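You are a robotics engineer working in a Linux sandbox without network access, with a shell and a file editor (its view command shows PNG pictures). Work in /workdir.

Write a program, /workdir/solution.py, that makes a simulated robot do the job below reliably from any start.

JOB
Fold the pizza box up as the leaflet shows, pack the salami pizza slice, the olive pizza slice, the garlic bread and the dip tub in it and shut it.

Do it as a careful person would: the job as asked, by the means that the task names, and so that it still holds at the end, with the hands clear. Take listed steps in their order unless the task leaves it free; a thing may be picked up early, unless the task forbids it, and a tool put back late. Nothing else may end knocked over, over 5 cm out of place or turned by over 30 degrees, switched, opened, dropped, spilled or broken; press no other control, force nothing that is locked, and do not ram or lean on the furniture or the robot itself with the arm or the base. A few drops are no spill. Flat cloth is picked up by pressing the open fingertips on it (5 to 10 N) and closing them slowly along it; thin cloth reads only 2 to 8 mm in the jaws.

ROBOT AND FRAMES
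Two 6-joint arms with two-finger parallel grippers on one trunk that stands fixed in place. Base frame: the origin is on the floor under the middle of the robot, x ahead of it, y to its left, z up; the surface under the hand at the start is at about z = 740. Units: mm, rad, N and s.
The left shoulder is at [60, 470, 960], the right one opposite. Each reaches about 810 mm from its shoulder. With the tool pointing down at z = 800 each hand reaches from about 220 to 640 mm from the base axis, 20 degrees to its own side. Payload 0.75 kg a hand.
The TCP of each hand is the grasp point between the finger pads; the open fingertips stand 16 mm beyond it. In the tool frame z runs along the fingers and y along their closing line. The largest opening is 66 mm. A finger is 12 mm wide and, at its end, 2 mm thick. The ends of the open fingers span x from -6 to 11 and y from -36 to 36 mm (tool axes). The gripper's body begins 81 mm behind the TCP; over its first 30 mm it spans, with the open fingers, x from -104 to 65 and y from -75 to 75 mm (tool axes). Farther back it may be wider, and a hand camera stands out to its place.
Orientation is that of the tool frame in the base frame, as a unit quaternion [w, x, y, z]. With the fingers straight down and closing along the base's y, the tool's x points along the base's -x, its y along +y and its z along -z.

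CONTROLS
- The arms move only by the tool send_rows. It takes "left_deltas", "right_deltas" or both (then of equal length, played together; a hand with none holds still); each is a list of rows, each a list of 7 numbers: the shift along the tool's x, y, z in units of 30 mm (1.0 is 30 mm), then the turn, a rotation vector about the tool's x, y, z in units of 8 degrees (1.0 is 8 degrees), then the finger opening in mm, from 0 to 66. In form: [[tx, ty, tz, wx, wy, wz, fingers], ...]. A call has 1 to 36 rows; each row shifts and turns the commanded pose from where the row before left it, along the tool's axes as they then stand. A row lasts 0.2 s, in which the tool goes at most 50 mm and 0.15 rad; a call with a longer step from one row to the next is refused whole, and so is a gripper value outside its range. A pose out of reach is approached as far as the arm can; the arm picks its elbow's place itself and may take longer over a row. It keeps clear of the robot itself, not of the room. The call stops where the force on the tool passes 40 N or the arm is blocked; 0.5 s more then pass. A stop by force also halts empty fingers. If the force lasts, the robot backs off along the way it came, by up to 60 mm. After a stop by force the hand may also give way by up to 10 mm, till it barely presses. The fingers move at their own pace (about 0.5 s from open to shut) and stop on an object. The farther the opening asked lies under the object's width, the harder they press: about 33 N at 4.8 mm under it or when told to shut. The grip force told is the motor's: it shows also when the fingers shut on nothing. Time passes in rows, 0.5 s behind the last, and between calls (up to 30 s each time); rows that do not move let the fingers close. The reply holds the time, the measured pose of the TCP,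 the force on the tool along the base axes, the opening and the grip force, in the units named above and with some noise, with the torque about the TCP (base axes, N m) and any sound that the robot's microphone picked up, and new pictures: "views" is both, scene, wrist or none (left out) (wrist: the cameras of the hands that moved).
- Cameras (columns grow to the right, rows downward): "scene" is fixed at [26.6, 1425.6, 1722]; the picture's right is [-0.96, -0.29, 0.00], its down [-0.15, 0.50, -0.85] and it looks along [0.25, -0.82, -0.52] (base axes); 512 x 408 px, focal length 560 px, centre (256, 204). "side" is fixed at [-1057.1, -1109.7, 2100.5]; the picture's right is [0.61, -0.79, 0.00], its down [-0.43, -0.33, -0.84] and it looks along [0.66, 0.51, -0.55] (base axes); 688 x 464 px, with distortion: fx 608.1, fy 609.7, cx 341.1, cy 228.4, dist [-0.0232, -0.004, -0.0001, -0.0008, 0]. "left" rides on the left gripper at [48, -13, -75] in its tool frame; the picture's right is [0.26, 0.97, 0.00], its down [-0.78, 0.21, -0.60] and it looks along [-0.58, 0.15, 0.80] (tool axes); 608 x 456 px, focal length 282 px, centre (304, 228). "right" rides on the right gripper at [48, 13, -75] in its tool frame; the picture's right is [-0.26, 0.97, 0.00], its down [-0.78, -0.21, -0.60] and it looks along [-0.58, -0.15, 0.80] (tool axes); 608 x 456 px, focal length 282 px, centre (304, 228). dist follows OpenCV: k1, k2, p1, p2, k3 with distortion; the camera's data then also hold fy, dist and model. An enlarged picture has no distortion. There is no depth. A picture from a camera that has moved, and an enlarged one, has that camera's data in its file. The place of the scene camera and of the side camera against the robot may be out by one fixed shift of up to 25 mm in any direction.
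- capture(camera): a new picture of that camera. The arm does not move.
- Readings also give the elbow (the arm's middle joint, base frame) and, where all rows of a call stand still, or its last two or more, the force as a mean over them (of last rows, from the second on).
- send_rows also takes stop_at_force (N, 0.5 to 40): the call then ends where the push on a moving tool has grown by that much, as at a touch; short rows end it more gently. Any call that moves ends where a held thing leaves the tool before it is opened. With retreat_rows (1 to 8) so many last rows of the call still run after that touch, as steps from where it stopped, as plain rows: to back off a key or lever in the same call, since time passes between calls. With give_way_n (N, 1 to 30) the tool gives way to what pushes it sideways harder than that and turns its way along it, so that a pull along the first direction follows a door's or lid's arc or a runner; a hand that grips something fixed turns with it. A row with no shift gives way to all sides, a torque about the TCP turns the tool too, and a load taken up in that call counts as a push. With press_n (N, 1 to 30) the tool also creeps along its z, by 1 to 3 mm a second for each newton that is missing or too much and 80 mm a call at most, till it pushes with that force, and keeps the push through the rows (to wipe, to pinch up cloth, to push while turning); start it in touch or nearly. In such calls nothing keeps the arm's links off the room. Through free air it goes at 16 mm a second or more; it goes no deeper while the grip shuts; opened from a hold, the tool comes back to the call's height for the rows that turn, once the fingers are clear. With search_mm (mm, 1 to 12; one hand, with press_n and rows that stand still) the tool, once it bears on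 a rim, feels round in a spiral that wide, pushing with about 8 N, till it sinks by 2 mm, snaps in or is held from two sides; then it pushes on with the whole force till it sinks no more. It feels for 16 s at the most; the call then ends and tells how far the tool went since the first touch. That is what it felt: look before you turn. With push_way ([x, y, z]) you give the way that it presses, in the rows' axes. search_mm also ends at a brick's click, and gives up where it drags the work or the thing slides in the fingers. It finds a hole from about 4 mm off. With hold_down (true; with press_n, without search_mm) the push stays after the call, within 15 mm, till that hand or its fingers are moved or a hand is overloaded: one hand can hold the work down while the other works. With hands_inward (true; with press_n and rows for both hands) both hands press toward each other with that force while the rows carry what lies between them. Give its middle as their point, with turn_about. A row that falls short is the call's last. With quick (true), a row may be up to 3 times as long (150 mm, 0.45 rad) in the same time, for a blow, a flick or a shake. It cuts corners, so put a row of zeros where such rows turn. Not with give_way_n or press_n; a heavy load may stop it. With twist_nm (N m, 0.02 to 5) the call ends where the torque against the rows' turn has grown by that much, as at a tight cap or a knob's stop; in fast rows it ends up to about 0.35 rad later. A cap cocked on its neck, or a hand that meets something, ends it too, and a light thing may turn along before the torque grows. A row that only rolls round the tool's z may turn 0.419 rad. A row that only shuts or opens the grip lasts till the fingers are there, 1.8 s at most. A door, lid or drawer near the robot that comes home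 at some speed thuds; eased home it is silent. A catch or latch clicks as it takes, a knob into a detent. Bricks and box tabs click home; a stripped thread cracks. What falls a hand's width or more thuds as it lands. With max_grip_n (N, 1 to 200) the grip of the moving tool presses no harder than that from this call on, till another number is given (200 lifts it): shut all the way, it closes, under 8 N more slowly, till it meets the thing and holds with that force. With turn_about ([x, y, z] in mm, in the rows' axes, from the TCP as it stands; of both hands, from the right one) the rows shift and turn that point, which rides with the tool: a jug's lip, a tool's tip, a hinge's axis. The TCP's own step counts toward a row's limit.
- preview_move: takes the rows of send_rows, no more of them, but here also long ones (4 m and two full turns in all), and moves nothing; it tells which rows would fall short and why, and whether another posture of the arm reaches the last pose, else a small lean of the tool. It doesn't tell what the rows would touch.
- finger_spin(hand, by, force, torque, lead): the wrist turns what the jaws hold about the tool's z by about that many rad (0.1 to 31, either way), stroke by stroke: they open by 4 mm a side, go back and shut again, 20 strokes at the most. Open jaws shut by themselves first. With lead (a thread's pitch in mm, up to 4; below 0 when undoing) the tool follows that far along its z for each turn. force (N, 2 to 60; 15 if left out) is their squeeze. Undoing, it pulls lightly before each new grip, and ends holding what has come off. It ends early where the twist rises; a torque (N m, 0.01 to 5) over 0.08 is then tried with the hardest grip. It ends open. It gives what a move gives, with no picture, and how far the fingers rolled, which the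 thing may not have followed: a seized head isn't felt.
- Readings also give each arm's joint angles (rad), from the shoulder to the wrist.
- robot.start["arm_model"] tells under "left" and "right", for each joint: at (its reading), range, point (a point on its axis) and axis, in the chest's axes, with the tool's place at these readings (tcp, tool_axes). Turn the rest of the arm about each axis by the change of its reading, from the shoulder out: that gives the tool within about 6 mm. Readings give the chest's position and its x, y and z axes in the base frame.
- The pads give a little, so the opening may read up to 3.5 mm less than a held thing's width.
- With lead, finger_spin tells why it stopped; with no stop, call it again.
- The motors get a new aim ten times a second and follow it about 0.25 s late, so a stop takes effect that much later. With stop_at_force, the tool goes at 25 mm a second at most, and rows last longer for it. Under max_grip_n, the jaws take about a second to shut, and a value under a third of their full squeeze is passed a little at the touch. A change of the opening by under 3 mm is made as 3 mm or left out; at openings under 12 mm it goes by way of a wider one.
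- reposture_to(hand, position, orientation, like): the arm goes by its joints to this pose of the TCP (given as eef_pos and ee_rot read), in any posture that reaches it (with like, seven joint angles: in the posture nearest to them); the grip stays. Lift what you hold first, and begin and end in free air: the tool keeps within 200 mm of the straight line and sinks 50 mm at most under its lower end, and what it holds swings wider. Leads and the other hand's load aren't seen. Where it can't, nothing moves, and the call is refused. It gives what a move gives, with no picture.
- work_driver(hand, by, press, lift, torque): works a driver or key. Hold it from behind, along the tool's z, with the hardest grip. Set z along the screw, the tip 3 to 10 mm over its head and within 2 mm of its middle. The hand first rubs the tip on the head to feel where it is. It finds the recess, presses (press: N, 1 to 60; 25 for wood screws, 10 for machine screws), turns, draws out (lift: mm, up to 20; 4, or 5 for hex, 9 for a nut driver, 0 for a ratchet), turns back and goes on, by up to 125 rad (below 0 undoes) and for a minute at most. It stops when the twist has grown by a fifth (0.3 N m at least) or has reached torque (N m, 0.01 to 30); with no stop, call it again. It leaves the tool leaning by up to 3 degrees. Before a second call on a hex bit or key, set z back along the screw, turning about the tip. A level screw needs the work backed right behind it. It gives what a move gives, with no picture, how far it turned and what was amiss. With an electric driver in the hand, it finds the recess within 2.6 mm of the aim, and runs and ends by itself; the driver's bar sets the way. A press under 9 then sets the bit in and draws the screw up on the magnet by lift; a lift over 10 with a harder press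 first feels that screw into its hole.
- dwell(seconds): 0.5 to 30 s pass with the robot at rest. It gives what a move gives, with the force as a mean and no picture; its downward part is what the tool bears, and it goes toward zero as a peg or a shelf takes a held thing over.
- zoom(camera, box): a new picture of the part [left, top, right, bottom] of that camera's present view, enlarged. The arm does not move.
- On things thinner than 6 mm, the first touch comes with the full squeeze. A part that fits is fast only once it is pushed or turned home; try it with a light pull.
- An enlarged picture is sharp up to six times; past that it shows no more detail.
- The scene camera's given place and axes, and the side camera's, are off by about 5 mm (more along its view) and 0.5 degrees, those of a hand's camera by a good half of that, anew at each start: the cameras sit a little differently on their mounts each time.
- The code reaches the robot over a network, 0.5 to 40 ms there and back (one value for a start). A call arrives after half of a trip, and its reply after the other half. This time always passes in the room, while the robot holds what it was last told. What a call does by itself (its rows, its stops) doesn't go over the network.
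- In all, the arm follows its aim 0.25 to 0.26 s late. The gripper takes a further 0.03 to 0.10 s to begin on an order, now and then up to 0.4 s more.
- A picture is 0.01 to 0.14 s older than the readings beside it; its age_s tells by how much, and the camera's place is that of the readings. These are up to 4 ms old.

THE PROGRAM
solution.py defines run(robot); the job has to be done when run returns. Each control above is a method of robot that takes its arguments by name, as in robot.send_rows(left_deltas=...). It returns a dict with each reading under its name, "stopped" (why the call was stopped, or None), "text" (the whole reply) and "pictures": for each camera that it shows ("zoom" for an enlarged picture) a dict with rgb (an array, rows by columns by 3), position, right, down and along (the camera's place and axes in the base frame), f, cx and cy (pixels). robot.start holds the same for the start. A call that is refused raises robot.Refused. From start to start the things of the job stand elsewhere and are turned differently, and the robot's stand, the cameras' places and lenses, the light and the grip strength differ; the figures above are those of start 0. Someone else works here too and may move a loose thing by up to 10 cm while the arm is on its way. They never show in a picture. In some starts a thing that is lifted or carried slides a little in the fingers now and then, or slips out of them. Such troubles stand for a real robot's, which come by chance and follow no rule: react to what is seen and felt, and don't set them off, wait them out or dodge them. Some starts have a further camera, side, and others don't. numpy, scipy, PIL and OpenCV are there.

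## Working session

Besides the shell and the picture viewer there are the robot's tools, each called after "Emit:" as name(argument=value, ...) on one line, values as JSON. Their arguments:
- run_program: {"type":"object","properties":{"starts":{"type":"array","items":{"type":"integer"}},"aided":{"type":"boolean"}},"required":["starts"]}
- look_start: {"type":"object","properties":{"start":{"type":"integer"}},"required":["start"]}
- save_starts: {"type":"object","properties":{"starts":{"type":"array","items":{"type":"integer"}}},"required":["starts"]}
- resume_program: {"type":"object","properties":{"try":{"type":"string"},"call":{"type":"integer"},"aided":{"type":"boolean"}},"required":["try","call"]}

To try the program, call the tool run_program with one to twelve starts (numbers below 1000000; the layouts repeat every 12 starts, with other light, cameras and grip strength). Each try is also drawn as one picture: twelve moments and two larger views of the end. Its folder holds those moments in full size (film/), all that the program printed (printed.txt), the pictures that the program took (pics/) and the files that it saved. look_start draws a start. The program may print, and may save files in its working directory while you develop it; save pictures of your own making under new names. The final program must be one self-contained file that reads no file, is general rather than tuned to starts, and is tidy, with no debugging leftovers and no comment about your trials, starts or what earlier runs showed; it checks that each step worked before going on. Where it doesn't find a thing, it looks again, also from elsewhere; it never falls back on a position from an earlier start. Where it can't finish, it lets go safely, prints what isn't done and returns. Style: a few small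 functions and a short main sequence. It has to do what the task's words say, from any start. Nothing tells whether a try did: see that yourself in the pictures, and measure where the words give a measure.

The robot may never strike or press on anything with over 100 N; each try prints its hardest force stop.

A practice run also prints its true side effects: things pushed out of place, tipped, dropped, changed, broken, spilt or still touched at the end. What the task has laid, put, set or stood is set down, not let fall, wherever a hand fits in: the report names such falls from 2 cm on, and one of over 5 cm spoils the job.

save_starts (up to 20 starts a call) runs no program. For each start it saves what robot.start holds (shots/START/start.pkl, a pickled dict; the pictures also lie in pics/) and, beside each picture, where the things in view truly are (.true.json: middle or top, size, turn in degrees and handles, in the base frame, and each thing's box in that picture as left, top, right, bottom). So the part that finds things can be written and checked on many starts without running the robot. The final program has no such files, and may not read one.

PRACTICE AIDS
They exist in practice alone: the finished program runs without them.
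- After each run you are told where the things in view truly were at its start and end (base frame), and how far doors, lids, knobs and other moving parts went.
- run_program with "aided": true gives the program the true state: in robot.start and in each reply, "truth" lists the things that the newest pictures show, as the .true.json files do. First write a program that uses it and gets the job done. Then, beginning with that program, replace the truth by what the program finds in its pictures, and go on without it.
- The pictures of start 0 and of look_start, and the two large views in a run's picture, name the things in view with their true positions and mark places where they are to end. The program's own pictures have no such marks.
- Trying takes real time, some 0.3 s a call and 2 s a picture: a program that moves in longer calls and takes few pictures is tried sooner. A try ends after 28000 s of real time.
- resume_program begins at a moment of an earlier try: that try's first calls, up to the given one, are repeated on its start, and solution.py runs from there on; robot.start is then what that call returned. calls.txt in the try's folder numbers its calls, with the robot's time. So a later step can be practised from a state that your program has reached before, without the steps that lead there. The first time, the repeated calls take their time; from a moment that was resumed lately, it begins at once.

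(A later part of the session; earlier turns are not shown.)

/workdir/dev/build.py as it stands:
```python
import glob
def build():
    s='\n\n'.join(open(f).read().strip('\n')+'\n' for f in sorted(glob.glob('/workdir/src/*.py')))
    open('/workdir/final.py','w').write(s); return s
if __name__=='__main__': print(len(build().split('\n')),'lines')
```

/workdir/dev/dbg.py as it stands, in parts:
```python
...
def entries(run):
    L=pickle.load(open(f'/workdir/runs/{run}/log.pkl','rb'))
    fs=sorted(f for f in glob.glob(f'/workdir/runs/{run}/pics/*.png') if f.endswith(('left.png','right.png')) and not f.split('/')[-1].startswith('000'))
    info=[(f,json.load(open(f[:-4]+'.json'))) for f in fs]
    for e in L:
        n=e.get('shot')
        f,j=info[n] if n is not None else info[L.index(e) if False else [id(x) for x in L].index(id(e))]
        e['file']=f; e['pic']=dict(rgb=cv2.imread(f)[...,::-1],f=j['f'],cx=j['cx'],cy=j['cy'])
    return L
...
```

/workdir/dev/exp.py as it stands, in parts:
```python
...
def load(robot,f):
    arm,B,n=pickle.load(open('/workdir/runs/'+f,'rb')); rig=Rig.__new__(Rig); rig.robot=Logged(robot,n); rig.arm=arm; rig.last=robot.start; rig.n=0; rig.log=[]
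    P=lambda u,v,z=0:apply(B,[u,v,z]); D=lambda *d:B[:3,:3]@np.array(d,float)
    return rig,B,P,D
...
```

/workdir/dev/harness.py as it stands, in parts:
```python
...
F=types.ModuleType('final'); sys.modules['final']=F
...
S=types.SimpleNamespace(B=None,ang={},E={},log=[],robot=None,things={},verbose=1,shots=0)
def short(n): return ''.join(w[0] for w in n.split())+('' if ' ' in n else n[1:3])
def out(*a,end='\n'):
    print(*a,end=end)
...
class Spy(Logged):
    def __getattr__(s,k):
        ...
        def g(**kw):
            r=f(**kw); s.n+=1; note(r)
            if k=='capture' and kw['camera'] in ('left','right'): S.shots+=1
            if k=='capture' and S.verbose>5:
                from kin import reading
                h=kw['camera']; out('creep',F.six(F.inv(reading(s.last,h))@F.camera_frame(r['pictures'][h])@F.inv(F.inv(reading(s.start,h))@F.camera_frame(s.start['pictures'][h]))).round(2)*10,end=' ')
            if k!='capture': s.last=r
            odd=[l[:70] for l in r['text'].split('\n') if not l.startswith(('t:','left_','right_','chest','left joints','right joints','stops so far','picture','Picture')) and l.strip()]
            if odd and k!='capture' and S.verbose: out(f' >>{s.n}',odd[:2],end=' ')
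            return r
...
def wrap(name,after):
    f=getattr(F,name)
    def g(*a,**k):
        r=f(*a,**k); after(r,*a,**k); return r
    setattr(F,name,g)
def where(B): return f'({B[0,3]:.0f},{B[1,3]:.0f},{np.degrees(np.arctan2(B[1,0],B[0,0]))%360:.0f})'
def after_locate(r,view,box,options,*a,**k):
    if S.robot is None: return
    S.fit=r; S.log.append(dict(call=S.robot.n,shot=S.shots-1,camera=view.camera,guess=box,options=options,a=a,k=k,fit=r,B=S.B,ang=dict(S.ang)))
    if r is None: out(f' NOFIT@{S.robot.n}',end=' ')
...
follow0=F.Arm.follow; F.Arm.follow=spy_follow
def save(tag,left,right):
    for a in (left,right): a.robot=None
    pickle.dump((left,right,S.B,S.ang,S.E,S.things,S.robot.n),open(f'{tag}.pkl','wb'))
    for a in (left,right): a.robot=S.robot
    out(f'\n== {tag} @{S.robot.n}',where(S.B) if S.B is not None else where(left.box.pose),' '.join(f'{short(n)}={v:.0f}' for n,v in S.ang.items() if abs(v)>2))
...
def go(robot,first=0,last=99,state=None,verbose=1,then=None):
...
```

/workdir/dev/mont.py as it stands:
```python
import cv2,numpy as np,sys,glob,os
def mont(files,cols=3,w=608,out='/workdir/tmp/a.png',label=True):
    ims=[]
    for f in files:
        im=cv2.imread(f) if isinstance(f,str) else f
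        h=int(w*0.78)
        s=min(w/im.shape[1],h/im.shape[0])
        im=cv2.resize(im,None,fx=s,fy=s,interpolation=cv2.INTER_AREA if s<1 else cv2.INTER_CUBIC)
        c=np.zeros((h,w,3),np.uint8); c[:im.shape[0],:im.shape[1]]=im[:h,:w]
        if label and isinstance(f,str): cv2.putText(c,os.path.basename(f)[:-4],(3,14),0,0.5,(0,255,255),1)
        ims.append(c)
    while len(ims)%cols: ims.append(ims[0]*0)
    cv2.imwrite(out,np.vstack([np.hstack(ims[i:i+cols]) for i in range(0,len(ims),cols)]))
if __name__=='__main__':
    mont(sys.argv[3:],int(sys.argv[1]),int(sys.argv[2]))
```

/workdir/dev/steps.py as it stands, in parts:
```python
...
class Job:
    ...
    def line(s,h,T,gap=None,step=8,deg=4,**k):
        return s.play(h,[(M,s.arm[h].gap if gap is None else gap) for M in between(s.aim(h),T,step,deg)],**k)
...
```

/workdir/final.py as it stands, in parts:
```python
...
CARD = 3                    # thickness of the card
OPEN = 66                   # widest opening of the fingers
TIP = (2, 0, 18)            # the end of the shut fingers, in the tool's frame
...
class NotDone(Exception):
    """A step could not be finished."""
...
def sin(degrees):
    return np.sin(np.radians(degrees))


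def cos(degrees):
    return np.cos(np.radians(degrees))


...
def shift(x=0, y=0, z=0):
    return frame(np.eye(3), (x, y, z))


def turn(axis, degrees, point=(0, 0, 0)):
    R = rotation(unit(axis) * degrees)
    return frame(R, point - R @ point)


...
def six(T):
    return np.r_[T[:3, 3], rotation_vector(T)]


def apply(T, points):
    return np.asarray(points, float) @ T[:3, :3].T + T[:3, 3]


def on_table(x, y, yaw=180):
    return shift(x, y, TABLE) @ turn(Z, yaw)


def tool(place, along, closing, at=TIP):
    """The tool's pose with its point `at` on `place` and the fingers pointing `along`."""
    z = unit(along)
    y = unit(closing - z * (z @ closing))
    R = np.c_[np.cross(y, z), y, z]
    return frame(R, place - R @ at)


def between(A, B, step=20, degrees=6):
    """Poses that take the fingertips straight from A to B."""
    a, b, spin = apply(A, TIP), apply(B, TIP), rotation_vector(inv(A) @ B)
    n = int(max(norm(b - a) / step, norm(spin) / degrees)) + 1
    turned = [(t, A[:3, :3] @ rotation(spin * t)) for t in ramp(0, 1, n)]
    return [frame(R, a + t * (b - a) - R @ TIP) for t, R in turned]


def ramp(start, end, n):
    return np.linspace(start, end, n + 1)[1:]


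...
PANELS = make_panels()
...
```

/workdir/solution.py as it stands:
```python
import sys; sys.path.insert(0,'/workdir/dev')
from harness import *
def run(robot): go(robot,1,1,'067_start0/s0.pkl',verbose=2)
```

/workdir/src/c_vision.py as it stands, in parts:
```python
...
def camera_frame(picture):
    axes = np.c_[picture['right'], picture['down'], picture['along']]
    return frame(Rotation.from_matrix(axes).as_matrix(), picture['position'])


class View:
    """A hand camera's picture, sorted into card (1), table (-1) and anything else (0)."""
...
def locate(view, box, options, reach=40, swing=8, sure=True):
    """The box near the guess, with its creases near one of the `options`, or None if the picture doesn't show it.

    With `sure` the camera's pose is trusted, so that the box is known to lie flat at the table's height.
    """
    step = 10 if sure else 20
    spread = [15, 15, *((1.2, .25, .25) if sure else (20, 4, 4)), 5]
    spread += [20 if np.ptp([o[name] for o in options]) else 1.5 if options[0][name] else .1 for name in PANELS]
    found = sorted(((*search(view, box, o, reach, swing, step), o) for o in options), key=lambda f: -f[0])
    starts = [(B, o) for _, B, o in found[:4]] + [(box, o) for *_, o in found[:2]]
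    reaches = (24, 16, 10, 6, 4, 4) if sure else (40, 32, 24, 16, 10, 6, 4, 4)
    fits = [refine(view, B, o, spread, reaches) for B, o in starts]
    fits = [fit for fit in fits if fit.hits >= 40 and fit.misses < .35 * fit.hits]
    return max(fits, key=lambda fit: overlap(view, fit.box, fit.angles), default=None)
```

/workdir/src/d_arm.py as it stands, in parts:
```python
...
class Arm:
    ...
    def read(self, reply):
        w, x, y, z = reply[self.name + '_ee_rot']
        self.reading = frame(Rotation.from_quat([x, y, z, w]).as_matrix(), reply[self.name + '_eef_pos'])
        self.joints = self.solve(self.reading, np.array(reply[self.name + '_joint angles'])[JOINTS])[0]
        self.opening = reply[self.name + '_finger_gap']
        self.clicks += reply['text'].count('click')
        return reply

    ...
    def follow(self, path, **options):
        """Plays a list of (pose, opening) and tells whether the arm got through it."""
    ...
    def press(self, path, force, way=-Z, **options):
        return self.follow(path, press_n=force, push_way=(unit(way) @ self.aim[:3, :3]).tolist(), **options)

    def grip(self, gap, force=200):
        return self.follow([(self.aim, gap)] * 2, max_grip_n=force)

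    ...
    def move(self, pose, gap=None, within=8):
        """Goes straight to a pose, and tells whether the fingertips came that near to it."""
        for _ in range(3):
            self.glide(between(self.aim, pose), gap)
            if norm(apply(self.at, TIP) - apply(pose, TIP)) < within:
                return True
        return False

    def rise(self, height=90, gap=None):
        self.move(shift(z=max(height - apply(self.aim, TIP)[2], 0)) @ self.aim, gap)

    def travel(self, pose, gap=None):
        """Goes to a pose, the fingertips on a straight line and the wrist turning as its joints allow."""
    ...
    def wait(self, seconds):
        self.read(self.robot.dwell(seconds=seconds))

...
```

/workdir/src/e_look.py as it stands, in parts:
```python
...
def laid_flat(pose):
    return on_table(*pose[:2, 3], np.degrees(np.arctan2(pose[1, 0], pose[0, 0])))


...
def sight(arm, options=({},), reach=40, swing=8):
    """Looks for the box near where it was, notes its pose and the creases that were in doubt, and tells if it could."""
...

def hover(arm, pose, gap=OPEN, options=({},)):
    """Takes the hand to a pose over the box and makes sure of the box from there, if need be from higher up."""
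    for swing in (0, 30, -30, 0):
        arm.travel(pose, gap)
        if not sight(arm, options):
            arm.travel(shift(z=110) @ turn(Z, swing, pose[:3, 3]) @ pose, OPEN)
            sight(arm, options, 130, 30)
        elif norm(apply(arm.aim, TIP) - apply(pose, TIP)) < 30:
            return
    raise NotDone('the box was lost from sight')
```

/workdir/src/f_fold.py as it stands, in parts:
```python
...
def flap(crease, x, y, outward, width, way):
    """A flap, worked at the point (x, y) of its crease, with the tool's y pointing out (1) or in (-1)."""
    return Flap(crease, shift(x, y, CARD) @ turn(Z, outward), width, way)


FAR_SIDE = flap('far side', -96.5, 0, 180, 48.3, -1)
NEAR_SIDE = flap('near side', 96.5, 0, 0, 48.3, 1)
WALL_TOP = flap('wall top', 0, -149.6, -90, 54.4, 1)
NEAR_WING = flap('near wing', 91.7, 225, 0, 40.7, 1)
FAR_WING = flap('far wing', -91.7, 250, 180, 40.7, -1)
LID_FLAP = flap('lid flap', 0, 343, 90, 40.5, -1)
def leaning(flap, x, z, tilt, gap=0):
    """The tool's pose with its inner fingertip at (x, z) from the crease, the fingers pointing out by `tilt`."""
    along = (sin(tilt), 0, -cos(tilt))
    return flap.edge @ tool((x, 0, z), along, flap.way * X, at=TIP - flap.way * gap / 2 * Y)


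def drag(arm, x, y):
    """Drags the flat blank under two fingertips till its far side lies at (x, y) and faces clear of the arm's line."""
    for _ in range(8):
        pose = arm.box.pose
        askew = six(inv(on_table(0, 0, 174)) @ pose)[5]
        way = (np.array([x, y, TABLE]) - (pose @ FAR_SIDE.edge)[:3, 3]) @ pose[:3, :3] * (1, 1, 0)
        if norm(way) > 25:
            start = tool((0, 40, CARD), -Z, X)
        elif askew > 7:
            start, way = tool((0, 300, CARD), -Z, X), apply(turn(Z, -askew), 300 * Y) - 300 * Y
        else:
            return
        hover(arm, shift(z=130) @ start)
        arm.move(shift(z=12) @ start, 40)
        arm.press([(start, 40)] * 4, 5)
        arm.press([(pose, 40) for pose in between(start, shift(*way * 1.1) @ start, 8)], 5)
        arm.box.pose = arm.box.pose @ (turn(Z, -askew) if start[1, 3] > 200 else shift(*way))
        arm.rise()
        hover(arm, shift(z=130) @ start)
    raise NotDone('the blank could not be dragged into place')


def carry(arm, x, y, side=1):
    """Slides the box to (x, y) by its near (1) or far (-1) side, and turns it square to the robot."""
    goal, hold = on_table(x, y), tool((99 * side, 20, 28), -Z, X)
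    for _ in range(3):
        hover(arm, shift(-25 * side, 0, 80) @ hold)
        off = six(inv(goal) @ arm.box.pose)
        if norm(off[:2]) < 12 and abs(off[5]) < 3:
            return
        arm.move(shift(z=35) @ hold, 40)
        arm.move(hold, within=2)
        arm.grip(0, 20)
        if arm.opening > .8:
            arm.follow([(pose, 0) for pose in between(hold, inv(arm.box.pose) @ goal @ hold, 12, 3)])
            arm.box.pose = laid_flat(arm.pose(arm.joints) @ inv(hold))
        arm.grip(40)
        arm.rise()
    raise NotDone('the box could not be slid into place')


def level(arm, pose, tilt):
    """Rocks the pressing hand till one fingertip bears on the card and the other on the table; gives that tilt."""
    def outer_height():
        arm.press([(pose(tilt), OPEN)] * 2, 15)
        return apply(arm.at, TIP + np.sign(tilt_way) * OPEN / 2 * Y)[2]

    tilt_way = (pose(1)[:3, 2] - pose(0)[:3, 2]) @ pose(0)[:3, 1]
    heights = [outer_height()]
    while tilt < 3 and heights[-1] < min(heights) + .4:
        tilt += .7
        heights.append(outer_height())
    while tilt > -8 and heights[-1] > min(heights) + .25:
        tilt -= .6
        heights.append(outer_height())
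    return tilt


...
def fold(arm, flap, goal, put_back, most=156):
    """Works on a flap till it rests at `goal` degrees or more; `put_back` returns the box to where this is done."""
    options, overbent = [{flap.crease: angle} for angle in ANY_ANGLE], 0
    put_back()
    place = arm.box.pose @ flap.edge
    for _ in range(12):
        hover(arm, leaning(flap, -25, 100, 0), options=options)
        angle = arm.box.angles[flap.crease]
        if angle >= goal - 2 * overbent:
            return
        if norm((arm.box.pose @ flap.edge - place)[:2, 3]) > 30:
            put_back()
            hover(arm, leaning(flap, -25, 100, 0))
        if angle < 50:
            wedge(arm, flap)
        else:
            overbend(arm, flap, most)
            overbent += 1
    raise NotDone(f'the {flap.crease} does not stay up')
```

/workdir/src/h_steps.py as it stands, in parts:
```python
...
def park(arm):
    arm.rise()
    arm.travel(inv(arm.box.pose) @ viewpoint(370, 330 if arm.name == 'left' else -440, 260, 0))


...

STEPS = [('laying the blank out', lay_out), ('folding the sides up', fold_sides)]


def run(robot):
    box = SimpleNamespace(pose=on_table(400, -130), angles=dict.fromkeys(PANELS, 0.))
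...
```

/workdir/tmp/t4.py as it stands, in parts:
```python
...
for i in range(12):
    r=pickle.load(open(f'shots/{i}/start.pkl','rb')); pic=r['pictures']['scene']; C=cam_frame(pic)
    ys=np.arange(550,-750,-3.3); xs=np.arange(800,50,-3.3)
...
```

Emit:
resume_program(try="067_start0", call=39, aided=true)

```text
start 0: the program ran to its end; ended at 559 s after 318 calls; force stops 1, the hardest at 40 N; side effects: none; picture: runs/069_start0/film.png
truly, at the start (base frame, mm): pizza box middle [426.0, -43.0, 741.0], turned -160.0 degrees; salami pizza slice middle [577.0, 375.0, 762.0], turned -150.0 degrees; pizza box inside top [427.0, -45.0, 743.0], turned -160.0 degrees; olive pizza slice middle [501.0, 317.0, 762.0], turned 25.0 degrees; garlic bread middle [415.0, 284.0, 761.0], turned 123.0 degrees; dip tub middle [346.0, 249.0, 763.0], turned 117.0 degrees; pizza board middle [472.0, 312.0, 746.0], turned 117.0 degrees; pizza box inner wall middle [364.0, 126.0, 741.0], turned to 0.0 degrees (shut 90.0, open 0.0); pizza box right front ear middle [269.0, 35.0, 741.0], turned to -0.0 degrees (shut 90.0, open 0.0); pizza box right side middle [313.0, -85.0, 741.0], turned to 0.0 degrees (shut 90.0, open 0.0); pizza box wall top middle [373.0, 100.0, 741.0], turned to 0.0 degrees (shut 90.0, open 0.0); pizza box front wall middle [383.0, 75.0, 741.0], turned to -0.0 degrees (shut 90.0, open 0.0); pizza box left front ear middle [495.0, 118.0, 741.0], turned to -0.0 degrees (shut 90.0, open 0.0); pizza box right back ear middle [357.0, -203.0, 741.0], turned to 0.0 degrees (shut 90.0, open 0.0); pizza box back wall middle [470.0, -162.0, 741.0], turned to -0.0 degrees (shut 90.0, open 0.0); pizza box left side middle [540.0, -2.0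, 741.0], turned to 0.0 degrees (shut 90.0, open 0.0)
truly, at the end (base frame, mm): pizza box middle [352.0, -142.0, 742.0], turned -178.0 degrees; salami pizza slice middle [577.0, 375.0, 762.0], turned -150.0 degrees; pizza box inside top [352.0, -143.0, 743.0], turned -178.0 degrees; olive pizza slice middle [501.0, 317.0, 762.0], turned 25.0 degrees; garlic bread middle [415.0, 284.0, 761.0], turned 123.0 degrees; dip tub middle [346.0, 249.0, 763.0], turned 117.0 degrees; pizza box right side middle [254.0, -145.0, 766.0], turned to 85.9 degrees (shut 90.0, open 0.0); pizza box right front ear middle [245.0, -18.0, 765.0], turned to -7.4 degrees (shut 90.0, open 0.0); pizza box right back ear middle [255.0, -270.0, 765.0], turned to -7.7 degrees (shut 90.0, open 0.0); pizza box front wall middle [347.0, -16.0, 742.0], turned to 0.2 degrees (shut 90.0, open 0.0); pizza box back wall middle [357.0, -267.0, 742.0], turned to -0.1 degrees (shut 90.0, open 0.0); pizza box left side middle [451.0, -138.0, 766.0], turned to 83.5 degrees (shut 90.0, open 0.0); pizza box wall top middle [346.0, 11.0, 742.0], turned to -0.0 degrees (shut 90.0, open 0.0); pizza box inner wall middle [345.0, 38.0, 742.0], turned to 0.0 degrees (shut 90.0, open 0.0); pizza box left front ear middle [450.0, -11.0, 765.0], turned to -7.5 degrees (shut 90.0, open 0.0); pizza box left back ear middle [459.0, -263.0, 765.0], turned to -7.8 degrees (shut 90.0, open 0.0)
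truly, parts that move: pizza box inner wall turns from 90 (shut) to 0 (open) degrees: 0 at the start, 0 to 0 on the way, 0 at the end; pizza box right front ear turns from 90 (shut) to 0 (open) degrees: -0 at the start, -21.3 to 0.1 on the way, -7.4 at the end; pizza box right side turns from 90 (shut) to 0 (open) degrees: 0 at the start, 0 to 145.5 on the way, 85.9 at the end; pizza box wall top turns from 90 (shut) to 0 (open) degrees: 0 at the start, 0 to 0 on the way, -0 at the end; pizza box front wall turns from 90 (shut) to 0 (open) degrees: -0 at the start, -0 to 0.6 on the way, 0.2 at the end; pizza box left front ear turns from 90 (shut) to 0 (open) degrees: -0 at the start, -22.2 to 0.2 on the way, -7.5 at the end; pizza box right back ear turns from 90 (shut) to 0 (open) degrees: 0 at the start, -21.6 to 0.3 on the way, -7.7 at the end; pizza box back wall turns from 90 (shut) to 0 (open) degrees: -0 at the start, -0.4 to 0.2 on the way, -0.1 at the end
[e1,0,1 h104-3] [e1,-0,1 h109-8] [e3,-3,0 h219-0] [e1,-4,0 h200-7] [e0,-0,-1 h89-0] [e1,-0,1 h116-1] [e3,-4,0 h244-6] [e3,-3,-0 h216-8] [e0,-0,-0 h105-1] [e1,0,1 h107-3] [e2,-4,0 h232-14] [e3,-3,-0 h217-10] [e1,1,1 h112-1] [e1,-0,0 h104-5] [fs=1/0 e1,-1,-0 h97-0] 
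we <0 g58/6 t-2.5 -11,0.2 o-2.3><19 g57/10 t13.1 -11,0.7 o13.6><34 g56/6 t25.1 -10,1.0 o24.6>[fs=14/14 e0,-1,-0 h99-1] 
we <14 g62/9 t1.3 -16,0.3 o1.7><30 g60/8 t12.6 -16,0.4 o13.7><53 g55/4 t32.4 -13,1.4 o30.8>[fs=27/27 e-0,-0,0 h114-0] 
we <27 g60/6 t1.6 -19,0.0 o1.6><43 g58/6 t12.4 -18,0.4 o12.9><70 g49/0 t32.6 -15,1.4 o28.0>[fs=38/37 e0,0,0 h96-0] [e0,0,0 h143-2] [e1,-0,1 h144-4] [e2,-3,0 h267-27] [e3,-3,0 h263-5] [e1,0,1 h143-3] [e1,-1,0 h141-3] [e0,-0,0 h92-0] 
we <38 g60/6 t1.3 -24,0.1 o1.4><61 g52/6 t11.8 -24,0.3 o11.1><85 g46/0 t31.9 -23,1.1 o25.7>[fs=44/43 e-0,-1,0 h99-0] 
we <59 g48/5 t1.7 -25,0.0 o1.4><73 g46/1 t12.7 -25,0.4 o10.4><94 g41/0 t32.5 -24,1.3 o23.4>[fs=52/52 e1,0,-0 h97-0] 
ov <52 g20/0 t-0.9 9,25.0 o24.7><141 g3/33 t58.1 -27,21.4 o23.8>[fs=84/84 e0,-0,0 h71-11] [e1,-1,-0 h81-10] [e1,-1,0 h75-10] [ns=0/0 e0,-0,0 h91-4] 
we <0 g65/6 t-6.5 -17,-0.2 o-7.5><22 g63/12 t9.3 -16,-0.1 o10.0><37 g57/9 t21.8 -12,0.5 o21.9>[ns=15/16 e1,-1,1 h143-7] 
we <16 g63/10 t-0.4 -17,-0.2 o-0.6><30 g61/8 t9.5 -17,0.1 o10.2><57 g55/6 t29.8 -15,1.3 o28.4>[ns=29/29 e0,1,1 h111-5] [e1,-1,0 h84-10] [e1,-0,0 h83-10] [e1,-0,0 h93-1] 
we <29 g61/6 t-0.3 -20,-0.0 o-0.3><46 g57/8 t10.1 -20,0.2 o10.2><75 g49/0 t29.4 -19,1.0 o25.1>[ns=41/40 e1,-1,0 h113-3] 
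we <58 g49/4 t-1.2 -26,-0.1 o-1.1><70 g47/0 t9.5 -25,0.1 o7.8><92 g43/0 t29.7 -25,0.9 o22.2> >>322 ['stopped in row 2 (right hand): the force on the tool passed its limit '] [ns=51/51 e0,-0,1 h114-1] [e0,-0,0 h86-11] [e1,-0,0 h86-10] [e0,0,0 h98-2] 
ov <51 g17/0 t0.3 17,30.5 o30.6><139 g2/32 t56.0 -32,28.0 o29.8>[ns=81/82 e-0,-0,0 h85-18] 
ov <82 g20/0 t-0.1 -3,30.6 o30.6><143 g2/33 t57.1 -25,18.4 o20.4>[ns=88/86 e0,2,1 h78-16] 
== s1 @357 (352,-142,182) nfe=-7 ns=86 ffe=-8 nbe=-8 fs=84 fbe=-8
539s
```

```bash
cd /workdir
cut -c1-150 runs/051_start11/printed.txt | head -24; echo; cut -c1-120 runs/053_start11/printed.txt; cat runs/052_start11/solution.py | sed -n 4,20p | cut -c1-200;  cut -c1-150 runs/052_start11/printed.txt | head
```

```text
[93.  8.] [96.  6.] rho 40 14 F 20 [0, 24, -1, 86, 86, 86, 83] [391. -70.]
[84. 17.] [92. 15.] rho 38 12 F 14 [0, 32, 3, 86, 86, 86, 83] [392. -71.]
[72. 29.] [76. 28.] rho 32 9 F 9 [0, 50, 9, 86, 86, 86, 83] [392. -71.]
[59. 41.] [63. 39.] rho 29 5 F 7 [7, 58, 10, 86, 86, 86, 83] [392. -71.]
[45. 53.] [52. 47.] rho 27 5 F 10 [16, 64, 10, 86, 86, 86, 83] [392. -71.]
[31. 61.] [37. 58.] rho 26 4 F 16 [31, 65, 9, 86, 86, 86, 83] [392. -71.]
[ 5. 67.] [11. 65.] rho 26 1 F 17 [52, 67, 9, 86, 85, 86, 84] [392. -70.]
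[-12.  66.] [-7. 64.] rho 26 -1 F 16 [67, 67, 9, 86, 84, 87, 86] [392. -70.]
[-24.  62.] [-20.  61.] rho 27 -2 F 17 [77, 67, 9, 86, 84, 88, 88] [392. -70.]
[-31.  53.] [-29.  55.] rho 28 -3 F 17 [84, 71, 10, 86, 85, 89, 91] [392. -70.]
[-33.  43.] [-31.  46.] rho 29 -4 F 18 [85, 83, 11, 88, 87, 91, 91] [393. -70.]
[-32.  35.] [-31.  39.] rho 30 -4 F 19 [85, 94, 11, 90, 90, 91, 91] [393. -70.]
[-29.  28.] [-30.  36.] rho 30 -4 F 18 [85, 93, 17, 90, 90, 90, 90] [393. -70.]
[-20.  18.] [-20.  27.] rho 24 -4 F 24 [89, 98, 38, 90, 90, 90, 90] [393. -70.]
[-9. 13.] [-11.  24.] rho 23 -4 F 18 [89, 97, 61, 90, 90, 90, 90] [393. -70.]
shut [ -5 -99  28] g 16 F 16 ns=90 nfe=90 front=89 fs=90 top=97 inner=62 ffe=90 [393 -70] 179 
== saved a at call 438
free [   0 -102   66] g 30 F 8 ns=86 nfe=86 front=58 fs=86 top=62 inner=36 ffe=85 [393 -70] 179 

open [ -4 -95  17] g 26 F 22 front=88 top=95 inner=57 [393 -69] 179 
down [ -4 -94   7] g 26 F 12 front=89 top=96 inner=61 [394 -69] 180 
shut [ -4 -95   6] g 23 F 18 front=89 top=91 inner=70 [391 -66] 180 
8 [  -3 -100    6] g 13 F 21 front=89 top=71 inner=103 [391 -69] 180 TILT1
-4 [  -4 -102    7] g 9 F 25 front=90 top=71 inner=109 [393 -73] 180 
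8 [  -3 -102    6] g 8 F 20 front=90 top=71 inner=109 [392 -72] 180 TILT7
-4 [  -4 -102    8] g 9 F 24 front=90 top=76 inner=105 [393 -73] 180 
8 [  -2 -102    6] g 8 F 21 front=90 top=76 inner=104 [392 -71] 180 TILT7
-4 [  -4 -102    8] g 9 F 23 front=90 top=79 inner=101 [392 -73] 180 
   >> ['heard: click, click']
0 [  -4 -102    6] g 8 F 24 front=90 top=80 inner=101 [392 -73] 180 
free [  -4 -103   61] g 30 F 8 front=90 top=79 inner=100 [391 -72] 180 
== saved a at call 451
def run(robot):
    s=J=Job(robot,'051_start11/a.pkl'); J.look(); h='left'; F=edge((0,-101.7),-90)@frame(p=(0,0,-1.5)); sg=1
    def pose(x,z,t=0): 
        a=np.radians(t); return F@tool((x,0,z),(-np.sin(a),0,-np.cos(a)),(sg,0,0),at=[2,0,18])
    s.play(h,[(pose(-10,13),28)]*2); s.rep('open',h,FR)
    s.line(h,pose(-10,2),step=3); s.rep('down',h,FR)
    for x,g in ((-7,20),(-5,14),(-3.4,0)):
        s.play(h,[(pose(x,3),g)]*3); s.rep(f'{g}',h,FR)
    s.wait(3); s.rep('wait',h,FR)
    s.play(h,[(s.aim(h),30)]*3); s.rise(h); s.rep('free',h,FR); s.save('a'); s.pic((0,-100,30),130)
open [ -3 -95  17] g 38 F 12 ns=90 nfe=90 front=88 fs=90 top=94 inner=51 ffe=90 [393 -70] 179 
   >> ['stopped in row 4 (right hand): the force on the tool passed its limit at 40 N (the readings are from after the stop); the commanded pose is no
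down [ -3 -93  10] g 29 F 19 ns=90 nfe=90 front=89 fs=90 top=96 inner=58 ffe=90 [393 -70] 179 
20 [ -4 -95  10] g 23 F 19 ns=90 nfe=90 front=89 fs=90 top=96 inner=63 ffe=90 [393 -70] 179 
14 [ -3 -96  10] g 21 F 9 ns=90 nfe=90 front=89 fs=90 top=89 inner=73 ffe=90 [392 -69] 180 
0 [ -4 -96  10] g 21 F 7 ns=90 nfe=90 front=89 fs=90 top=89 inner=74 ffe=90 [392 -69] 180 
wait [ -4 -96  10] g 21 F 7 ns=90 nfe=90 front=89 fs=90 top=87 inner=77 ffe=90 [392 -69] 180 
free [ -4 -96  61] g 30 F 7 ns=87 nfe=87 front=66 fs=86 top=58 inner=43 ffe=86 [391 -64] 180 
== saved a at call 446
```

```bash
cd /workdir; python3 - <<'E'
s=open('/workdir/src/f_fold.py').read()
a=s.index('def drag('); b=s.index('def level(')
s=s[:a]+'''def drag(arm, x, y):
    """Drags the flat blank under two fingertips till its far side lies at (x, y) and faces clear of the arm's line."""
    for _ in range(8):
        pose = arm.box.pose
        askew = six(inv(on_table(0, 0, 172)) @ pose)[5]
        goal = pose @ turn(Z, -max(askew, 0))
        goal[:2, 3] += (x, y) - (goal @ FAR_SIDE.edge)[:2, 3]
        ways = {v: (apply(inv(pose) @ goal, v * Y) - v * Y) * (1, 1, 0) for v in (20, 300)}
        v = 20 if norm(ways[20]) > 30 else 300 if askew > 8 else None
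        if v is None:
            return
        start = tool((0, v, CARD), -Z, X)
        arm.travel(shift(z=90) @ start, 40)
        arm.move(shift(z=12) @ start)
        arm.press([(start, 40)] * 4, 5)
        arm.press([(pose, 40) for pose in between(start, shift(*ways[v] * 1.15) @ start, 10)], 5)
        arm.box.pose = pose @ (shift(*ways[v]) if v == 20 else turn(Z, -np.degrees(ways[v][0] / v)))
        hover(arm, shift(z=150) @ start, reach=80, swing=16)
    raise NotDone('the blank could not be dragged into place')


def carry(arm, x, y, side=1):
    """Slides the box to (x, y) by its near (1) or far (-1) side, and turns it square to the robot."""
    goal, hold = on_table(x, y), tool((99 * side, 20, 26), -Z, X)
    for _ in range(3):
        off = six(inv(goal) @ arm.box.pose)
        if norm(off[:2]) < 15 and abs(off[5]) < 4:
            return
        hover(arm, shift(-25 * side, 0, 80) @ hold)
        arm.move(shift(z=35) @ hold, 40)
        arm.move(hold, within=3)
        arm.grip(0, 20)
        if arm.opening > .8:
            arm.follow([(pose, 0) for pose in between(hold, inv(arm.box.pose) @ goal @ hold, 12, 3)])
            arm.box.pose = laid_flat(arm.pose(arm.joints) @ inv(hold))
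        arm.grip(40)
        arm.rise()
    if norm((goal - arm.box.pose)[:2, 3]) > 30:
        raise NotDone('the box could not be slid into place')


def pin(arm, x, y, along, closing, force):
    """Holds the card down at (x, y) with the shut fingers till the hand is next moved."""
    hover(arm, tool((x, y, 110), along, closing))
    arm.move(tool((x, y, 12), along, closing), 0)
    for _ in range(3):
        if arm.press([(tool((x, y, CARD), along, closing), 0)] * 5, force, hold_down=True):
            return
    raise NotDone('the box could not be held down')


'''+s[b:]
s=s.replace("goal - 2 * overbent","goal - 3 * max(overbent - 1, 0)")
s+='''

def turn_ear(arm, u, v):
    """Pinches the ear at the corner (u, v) of the box and rolls it far inward, so that it springs back to square."""
    ear = f"{'near' if u > 0 else 'far'} {'back' if v > 0 else 'front'} ear"

    def pose(bend, z=22):
        outward = np.array([u * cos(bend), v * sin(bend), 0])
        return tool((u * (96.5 - 38 * sin(bend)), v * (98.2 + 38 * cos(bend)), z), -Z, -v * outward)

    for _ in range(4):
        hover(arm, pose(0, 100), options=[{ear: angle} for angle in (-7, 25, 55)])
        angle = arm.box.angles[ear]
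        arm.move(shift(2 * u) @ pose(angle, 60), 30)
        arm.move(shift(2 * u) @ pose(angle), within=2)
        arm.grip(0)
        rolled = arm.opening > .8 and arm.follow([(pose(bend), 0) for bend in ramp(angle, 150, 22)])
        if rolled:
            arm.wait(4)
            rolled = arm.opening > .8
            arm.follow([(pose(bend), 0) for bend in ramp(150, 90, 9)])
        arm.grip(24)
        arm.rise()
        if rolled:
            arm.box.angles[ear] = 86
            return
    raise NotDone(f'the {ear} could not be turned in')


def roll_over(arm):
    """Gets a fingertip under the inner wall and pushes it up, over the ears and down into the box."""
    way = np.array([(112, 11, 35, 0), (93, 11, 35, 0), (84, 20, 35, 0), (72, 32, 35, 0), (59, 44, 35, 0),
                    (45, 56, 30, 25), (31, 64, 25, 50), (5, 70, 20, 50), (-12, 69, 18, 50), (-24, 65, 15, 50),
                    (-31, 56, 12, 50), (-33, 46, 10, 50), (-32, 38, 7, 42), (-29, 31, 5, 36), (-20, 21, 0, 24),
                    (-9, 16, 0, 12)], float)    # fingertip from the front crease, lean of the fingers, opening
    hover(arm, leaning(FRONT, 90, 110, -20))
    arm.move(leaning(FRONT, 115, 55, -35), 0)
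    arm.move(leaning(FRONT, 112, 11, -35), within=2)
    steps = np.concatenate([ramp(a, b, int(norm((b - a)[:2]) / 7) + 2) for a, b in zip(way, way[1:])])
    return arm.follow([(leaning(FRONT, x, z, -lean, gap), gap) for x, z, lean, gap in steps]) and arm.grip(0)


def click_home(arm):
    """Squeezes the doubled wall low down and rocks it till both tabs have clicked into the floor."""
    def pose(x, z, tilt=0):
        return leaning(FRONT, x, z, tilt)

    arm.clicks = 0
    for low in (5, 3, 7, 4):
        arm.follow([(pose(-11, 16), 26)] * 2 + [(pose(-11, z), 26) for z in ramp(16, low, 4)])
        arm.follow([(pose(-8, low + 1), 0)] * 3)
        for tilt in (-8, 4, -8, 4, -8, 4, 0):
            arm.follow([(p, 0) for p in between(arm.aim, pose(-5, low + 1, tilt), degrees=2.5)])
        if arm.clicks >= 2:
            break
    arm.grip(30)
    arm.rise()
    return arm.clicks >= 2


def sweep(arm, flap):
    """Wipes an upright flap over flat with one fingertip, so that it springs back to lean inward."""
    def pose(bend):
        return leaning(flap, 30 * cos(bend) + 3.5 * sin(bend), 30 * sin(bend) - 3.5 * cos(bend) - CARD / 2, 0)

    for _ in range(3):
        hover(arm, leaning(flap, -40, 100, 0), options=[{flap.crease: angle} for angle in (70, 85, 100)])
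        if arm.box.angles[flap.crease] > 96:
            return
        arm.move(shift(z=45) @ pose(60), 0)
        arm.move(pose(60), within=3)
        if arm.follow([(pose(bend), 0) for bend in ramp(60, 176, 19)]):
            arm.wait(4)
            arm.follow([(pose(bend), 0) for bend in ramp(176, 80, 8)])
        arm.rise()
    raise NotDone(f'the {flap.crease} does not lean inward')


def lift_back(arm):
    """Swings the back wall and the lid up by the near wing, and lets them sink back to rest."""
    def pose(bend, z=18):
        tilt = min(.55 * bend, 35)
        return tool(apply(turn(X, bend, (0, 101.7, CARD / 2)), (93.5, 250, z)), (0, sin(tilt), -cos(tilt)), X)

    for _ in range(3):
        hover(arm, shift(-25) @ pose(0, 100))
        arm.move(pose(0, 60), 30)
        arm.move(pose(0), within=3)
        arm.grip(0, 15)
        lifted = arm.opening > .8 and arm.follow([(pose(bend), 0) for bend in ramp(0, 91, 24)])
        if lifted:
            arm.wait(4)
            arm.follow([(pose(bend), 0) for bend in ramp(91, 50, 9)])
        arm.grip(30)
        arm.move(arm.aim @ shift(z=-60))
        if lifted:
            arm.box.angles |= {'back': 35, 'lid': 6}
            return
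    raise NotDone('the back wall could not be raised')
'''
s=s.replace("WALL_TOP = ","FRONT = flap('front', 0, -101.7, -90, 47.9, 1)\nWALL_TOP = ")
open('/workdir/src/f_fold.py','w').write(s)

s=open('/workdir/src/e_look.py').read()
s=s.replace('''def hover(arm, pose, gap=OPEN, options=({},)):''','''def hover(arm, pose, options=({},), reach=40, swing=8):''')
s=s.replace('''    for swing in (0, 30, -30, 0):
        arm.travel(pose, gap)
        if not sight(arm, options):
            arm.travel(shift(z=110) @ turn(Z, swing, pose[:3, 3]) @ pose, OPEN)''','''    for heading in (0, 30, -30, 0):
        arm.rise(min(apply(pose, TIP)[2], 80))
        arm.travel(pose, OPEN)
        if not sight(arm, options, reach, swing):
            arm.travel(shift(z=110) @ turn(Z, heading, pose[:3, 3]) @ pose)''')
open('/workdir/src/e_look.py','w').write(s)

s=open('/workdir/src/d_arm.py').read()
s=s.replace('''        self.move(shift(z=max(height - apply(self.aim, TIP)[2], 0)) @ self.aim, gap)''','''        lift = height - apply(self.aim, TIP)[2]
        if lift > 10:
            self.move(shift(z=lift) @ self.aim, gap, within=15)''')
open('/workdir/src/d_arm.py','w').write(s)

s=open('/workdir/src/c_vision.py').read()
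s=s.replace('''    spread += [20 if np.ptp([o[name] for o in options]) else 1.5 if options[0][name] else .1 for name in PANELS]
''','''    for name, (parent, *_) in PANELS.items():
        loose = 4 if 'ear' in name and options[0][parent] > 70 else 1.5 if options[0][name] else .1
        spread.append(20 if np.ptp([o[name] for o in options]) else loose)
''')
open('/workdir/src/c_vision.py','w').write(s)

s=open('/workdir/src/h_steps.py').read()
s=s.replace('''

STEPS = [('laying the blank out', lay_out), ('folding the sides up', fold_sides)]
''','''

def fold_ears(left, right):
    carry(right, 358, -178)
    for u, x in ((1, -65), (-1, 30)):
        pin(left, x, -190, (0, .9, -1), X, 12)
        for v in (1, -1):
            turn_ear(right, u, v)
    park(left)


def fold_front(left, right):
    fold(right, WALL_TOP, 24, lambda: carry(right, 365, -178))
    carry(right, 385, -75)
    pin(right, 0, 0, (0, -.8, -1), -Y, 14)
    rolled = roll_over(left)
    park(right)
    if not (rolled and click_home(left)):
        raise NotDone('the tabs of the front wall did not click in')
    left.box.angles |= {'front': 89.5, 'wall top': 80, 'inner wall': 100, 'near front ear': 90, 'far front ear': 90,
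                        'near side': 89, 'far side': 89}
    park(left)


def fold_lid(left, right):
    fold(right, NEAR_WING, 84, lambda: carry(right, 398, 10))
    fold(right, FAR_WING, 84, lambda: carry(right, 400, 10))
    fold(right, LID_FLAP, 80, lambda: carry(right, 395, -5), most=162)
    carry(right, 385, 25)
    right.travel(leaning(LID_FLAP, -40, 130, 0))
    pin(left, -20, 10, (0, .8, -1), X, 14)
    sweep(right, LID_FLAP)


def raise_back(left, right):
    lift_back(right)
    left.rise()
    park(right)


STEPS = [('laying the blank out', lay_out), ('folding the sides up', fold_sides), ('turning the ears in', fold_ears),
         ('rolling the front wall', fold_front), ('folding up the flaps of the lid', fold_lid),
         ('raising the back wall', raise_back)]
''')
open('/workdir/src/h_steps.py','w').write(s)
s=open('/workdir/dev/harness.py').read()
s=s.replace("def save(tag",'''def state(): return ' '.join(f'{short(n)}={v:.0f}' for n,v in S.ang.items() if abs(v)>2)
def tell(name,names=None):
    def after(r,*a,**k):
        if S.verbose: out(f"\\n{name}@{S.robot.n}",'' if r is None else r,where(S.B) if S.B is not None else '',' '.join(f'{S.ang.get(n,0):.0f}' for n in names or ()),end=' ')
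    wrap(name,after)
FR=['front','wall top','inner wall','near side','far side','near front ear','far front ear']
tell('roll_over',FR); tell('click_home',FR); tell('turn_ear',[n for n in F.PANELS if 'ear' in n.split()]); tell('lift_back',['back','lid'])
def save(tag''')
open('/workdir/dev/harness.py','w').write(s)
E
sed -i "s/'ear' in name and/name.endswith(' ear') and/" src/c_vision.py
cat > solution.py <<'E'
import sys; sys.path.insert(0,'/workdir/dev')
from harness import *
def run(robot): go(robot,2,3,'069_start0/s1.pkl',verbose=2)
E
```

```text
(no output)
```

Emit:
resume_program(try="069_start0", call=357, aided=true)

```text
start 0: the program ran to its end; ended at 598 s after 28 calls; force stops 1, the hardest at 40 N; side effects: pizza box inner is still touched; picture: runs/070_start0/film.png
truly, at the start (base frame, mm): pizza box middle [426.0, -43.0, 741.0], turned -160.0 degrees; salami pizza slice middle [577.0, 375.0, 762.0], turned -150.0 degrees; pizza box inside top [427.0, -45.0, 743.0], turned -160.0 degrees; olive pizza slice middle [501.0, 317.0, 762.0], turned 25.0 degrees; garlic bread middle [415.0, 284.0, 761.0], turned 123.0 degrees; dip tub middle [346.0, 249.0, 763.0], turned 117.0 degrees; pizza board middle [472.0, 312.0, 746.0], turned 117.0 degrees; pizza box inner wall middle [364.0, 126.0, 741.0], turned to 0.0 degrees (shut 90.0, open 0.0); pizza box right front ear middle [269.0, 35.0, 741.0], turned to -0.0 degrees (shut 90.0, open 0.0); pizza box right side middle [313.0, -85.0, 741.0], turned to 0.0 degrees (shut 90.0, open 0.0); pizza box wall top middle [373.0, 100.0, 741.0], turned to 0.0 degrees (shut 90.0, open 0.0); pizza box front wall middle [383.0, 75.0, 741.0], turned to -0.0 degrees (shut 90.0, open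 0.0); pizza box left front ear middle [495.0, 118.0, 741.0], turned to -0.0 degrees (shut 90.0, open 0.0); pizza box right back ear middle [357.0, -203.0, 741.0], turned to 0.0 degrees (shut 90.0, open 0.0); pizza box back wall middle [470.0, -162.0, 741.0], turned to -0.0 degrees (shut 90.0, open 0.0); pizza box left side middle [540.0, -2.0, 741.0], turned to 0.0 degrees (shut 90.0, open 0.0)
truly, at the end (base frame, mm): pizza box middle [347.0, -169.0, 742.0], turned -179.0 degrees; salami pizza slice middle [577.0, 375.0, 762.0], turned -150.0 degrees; pizza box inside top [347.0, -171.0, 743.0], turned -179.0 degrees; olive pizza slice middle [501.0, 317.0, 762.0], turned 25.0 degrees; garlic bread middle [415.0, 284.0, 761.0], turned 123.0 degrees; dip tub middle [346.0, 249.0, 763.0], turned 117.0 degrees; pizza box inner wall middle [344.0, 11.0, 741.0], turned to 0.1 degrees (shut 90.0, open 0.0); pizza box wall top middle [344.0, -16.0, 742.0], turned to -0.1 degrees (shut 90.0, open 0.0); pizza box left front ear middle [448.0, -40.0, 765.0], turned to -7.5 degrees (shut 90.0, open 0.0); pizza box front wall middle [345.0, -43.0, 742.0], turned to -0.0 degrees (shut 90.0, open 0.0); pizza box right front ear middle [243.0, -43.0, 765.0], turned to -7.4 degrees (shut 90.0, open 0.0); pizza box right back ear middle [247.0, -295.0, 765.0], turned to -7.7 degrees (shut 90.0, open 0.0); pizza box left side middle [446.0, -167.0, 766.0], turned to 83.4 degrees (shut 90.0, open 0.0); pizza box right side middle [248.0, -170.0, 766.0], turned to 85.8 degrees (shut 90.0, open 0.0); pizza box back wall middle [349.0, -295.0, 742.0], turned to -0.0 degrees (shut 90.0, open 0.0); pizza box right lid wing middle [240.0, -420.0, 742.0], turned to 0.3 degrees (shut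 90.0, open 0.0)
truly, parts that move: pizza box inner wall turns from 90 (shut) to 0 (open) degrees: 0 at the start, 0 to 0.1 on the way, 0.1 at the end; pizza box right front ear turns from 90 (shut) to 0 (open) degrees: -0 at the start, -7.4 to -0 on the way, -7.4 at the end; pizza box right side turns from 90 (shut) to 0 (open) degrees: 0 at the start, 0 to 145.5 on the way, 85.8 at the end; pizza box wall top turns from 90 (shut) to 0 (open) degrees: 0 at the start, -0.1 to 0 on the way, -0.1 at the end; pizza box front wall turns from 90 (shut) to 0 (open) degrees: -0 at the start, -0 to 0.6 on the way, -0 at the end; pizza box left front ear turns from 90 (shut) to 0 (open) degrees: -0 at the start, -22.2 to 0.2 on the way, -7.5 at the end; pizza box right back ear turns from 90 (shut) to 0 (open) degrees: 0 at the start, -21.6 to 0.3 on the way, -7.7 at the end; pizza box back wall turns from 90 (shut) to 0 (open) degrees: -0 at the start, -0.4 to 0.2 on the way, -0 at the end
[e0,1,1 h82-24] [e0,-2,-1 h130-2]  NOFIT@371  NOFIT@373  NOFIT@375  NOFIT@377  NOFIT@379 [nbe=-8/-8 e1,-1,0 h54-17]  NOFIT@383  NOFIT@385 
NOT DONE: the box was lost from sight

== fail @385 (347,-169,181) nfe=-7 ns=86 ffe=-8 nbe=-8 fs=83 fbe=-8
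59s
```

```bash
cd /workdir; python3 dev/dbg.py 070_start0 all
```

```text
(no output)
```

View /workdir/tmp/a.png

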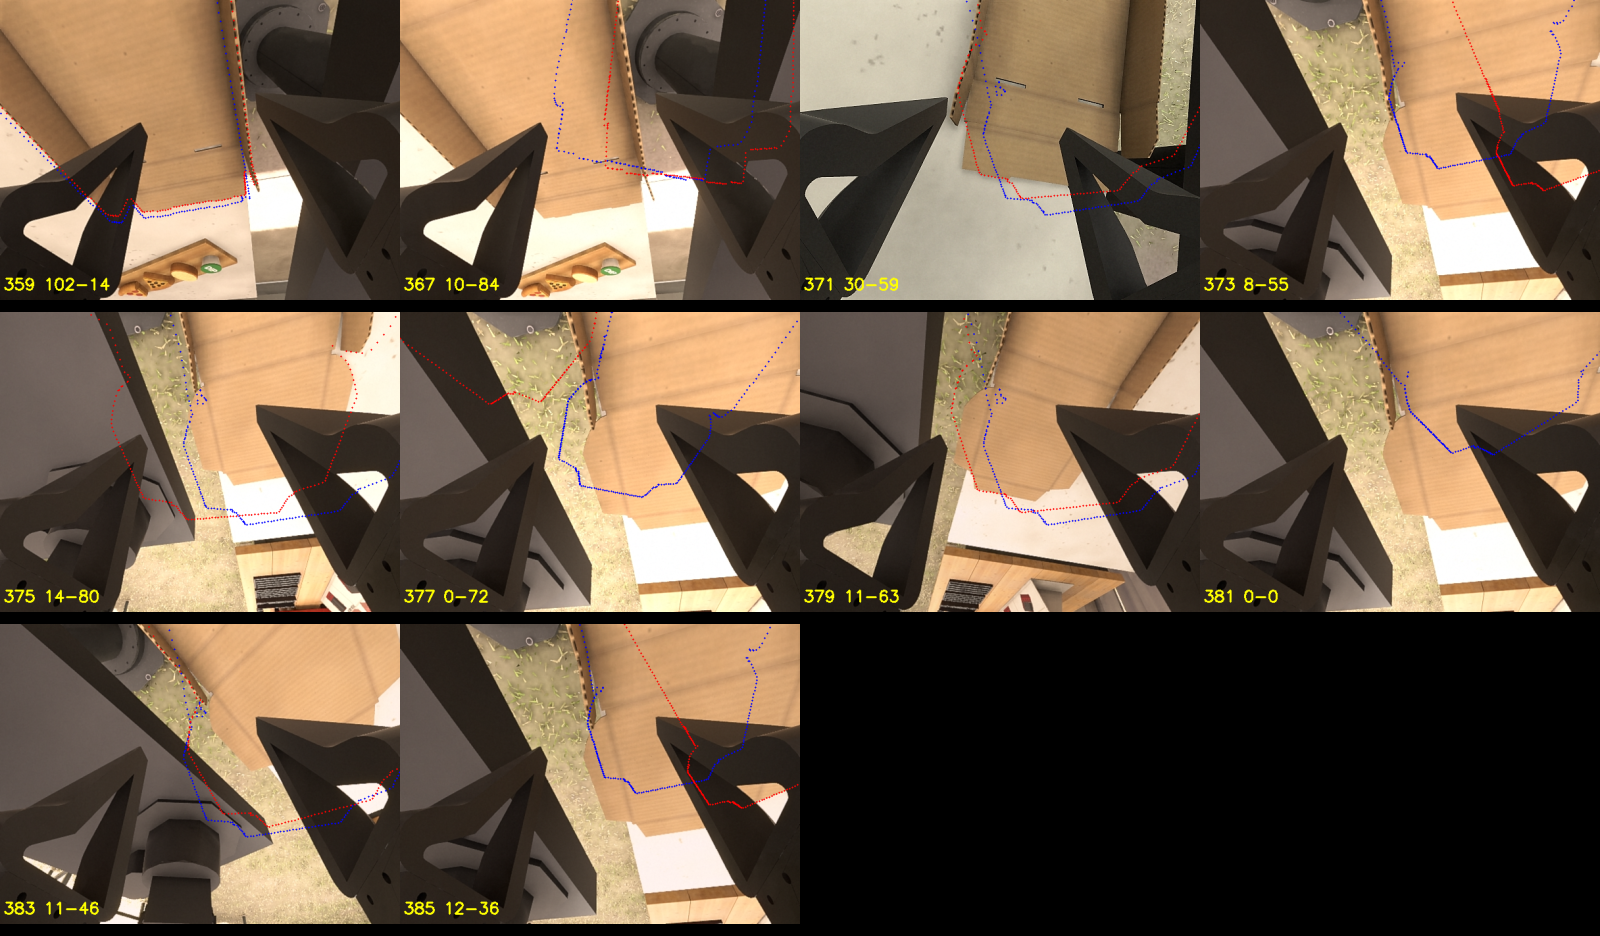

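```bash
cd /workdir; python3 - <<'E'
s=open('dev/dbg.py').read()
s=s.replace("f,j=info[n] if n is not None else info[L.index(e) if False else [id(x) for x in L].index(id(e))]","f,j=min(info,key=lambda x:np.abs(np.array(x[1]['position'])-e['pos']).sum()+1e-3*abs(info.index(x)-n)) if 'pos' in e else info[[id(x) for x in L].index(id(e))-len(L)]")
open('dev/dbg.py','w').write(s)
s=open('dev/harness.py').read()
s=s.replace("shot=S.shots-1,","shot=S.shots-1,pos=S.pos,").replace(": S.shots+=1",": S.shots+=1; S.pos=r['pictures'][kw['camera']]['position']")
open('dev/harness.py','w').write(s)
import sys; sys.path.insert(0,'dev')
from dbg import *
L=entries('070_start0')
v=F.View(L[2]['pic'],L[2]['camera']); red=np.log(v.rgb[...,0]/v.rgb[...,1])
for n,(x0,y0,x1,y1) in dict(grass=(230,60,270,130),ground=(300,280,320,330),card=(330,30,450,120),table=(345,320,390,360),stand=(20,60,60,150)).items():
    print(n,[np.percentile(a[y0:y1,x0:x1],(5,50,95)).round(2).tolist() for a in (v.warmth,red,v.rgb.max(2))])
for i in range(12):
    r=pickle.load(open(f'shots/{i}/start.pkl','rb')); pic=r['pictures']['right']; v=F.View(pic,F.camera_frame(pic)); m=cv2.erode((v.kind>0).astype('u1'),np.ones((9,9)))>0
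    print(i,[np.percentile(a[m],(2,50,90)).round(2).tolist() for a in (v.warmth,np.log(v.rgb[...,0]/v.rgb[...,1]))],end='; ')
E
```

```text
grass [[0.41, 0.43, 0.53], [0.07, 0.12, 0.14], [0.66, 0.76, 0.84]]
ground [[0.34, 0.51, 0.61], [0.08, 0.19, 0.27], [0.89, 0.94, 0.99]]
card [[0.59, 0.61, 0.62], [0.26, 0.26, 0.27], [0.84, 0.92, 0.96]]
table [[-0.0, 0.0, 0.59], [-0.0, 0.0, 0.25], [0.98, 1.0, 1.0]]
stand [[0.18, 0.19, 0.37], [0.11, 0.12, 0.19], [0.2, 0.43, 0.44]]
0 [[0.38, 0.41, 0.62], [0.11, 0.17, 0.26]]; 1 [[0.33, 0.36, 0.38], [0.13, 0.14, 0.15]]; 2 [[0.33, 0.36, 0.51], [0.13, 0.14, 0.21]]; 3 [[0.32, 0.35, 0.36], [0.13, 0.14, 0.15]]; 4 [[0.35, 0.38, 0.51], [0.14, 0.15, 0.2]]; 5 [[0.35, 0.38, 0.42], [0.15, 0.16, 0.18]]; 6 [[0.36, 0.38, 0.4], [0.14, 0.15, 0.16]]; 7 [[0.34, 0.37, 0.39], [0.13, 0.14, 0.16]]; 8 [[0.34, 0.37, 0.39], [0.14, 0.15, 0.16]]; 9 [[0.33, 0.36, 0.55], [0.09, 0.15, 0.22]]; 10 [[0.33, 0.36, 0.39], [0.13, 0.14, 0.16]]; 11 [[0.34, 0.37, 0.46], [0.14, 0.15, 0.19]]; 
```

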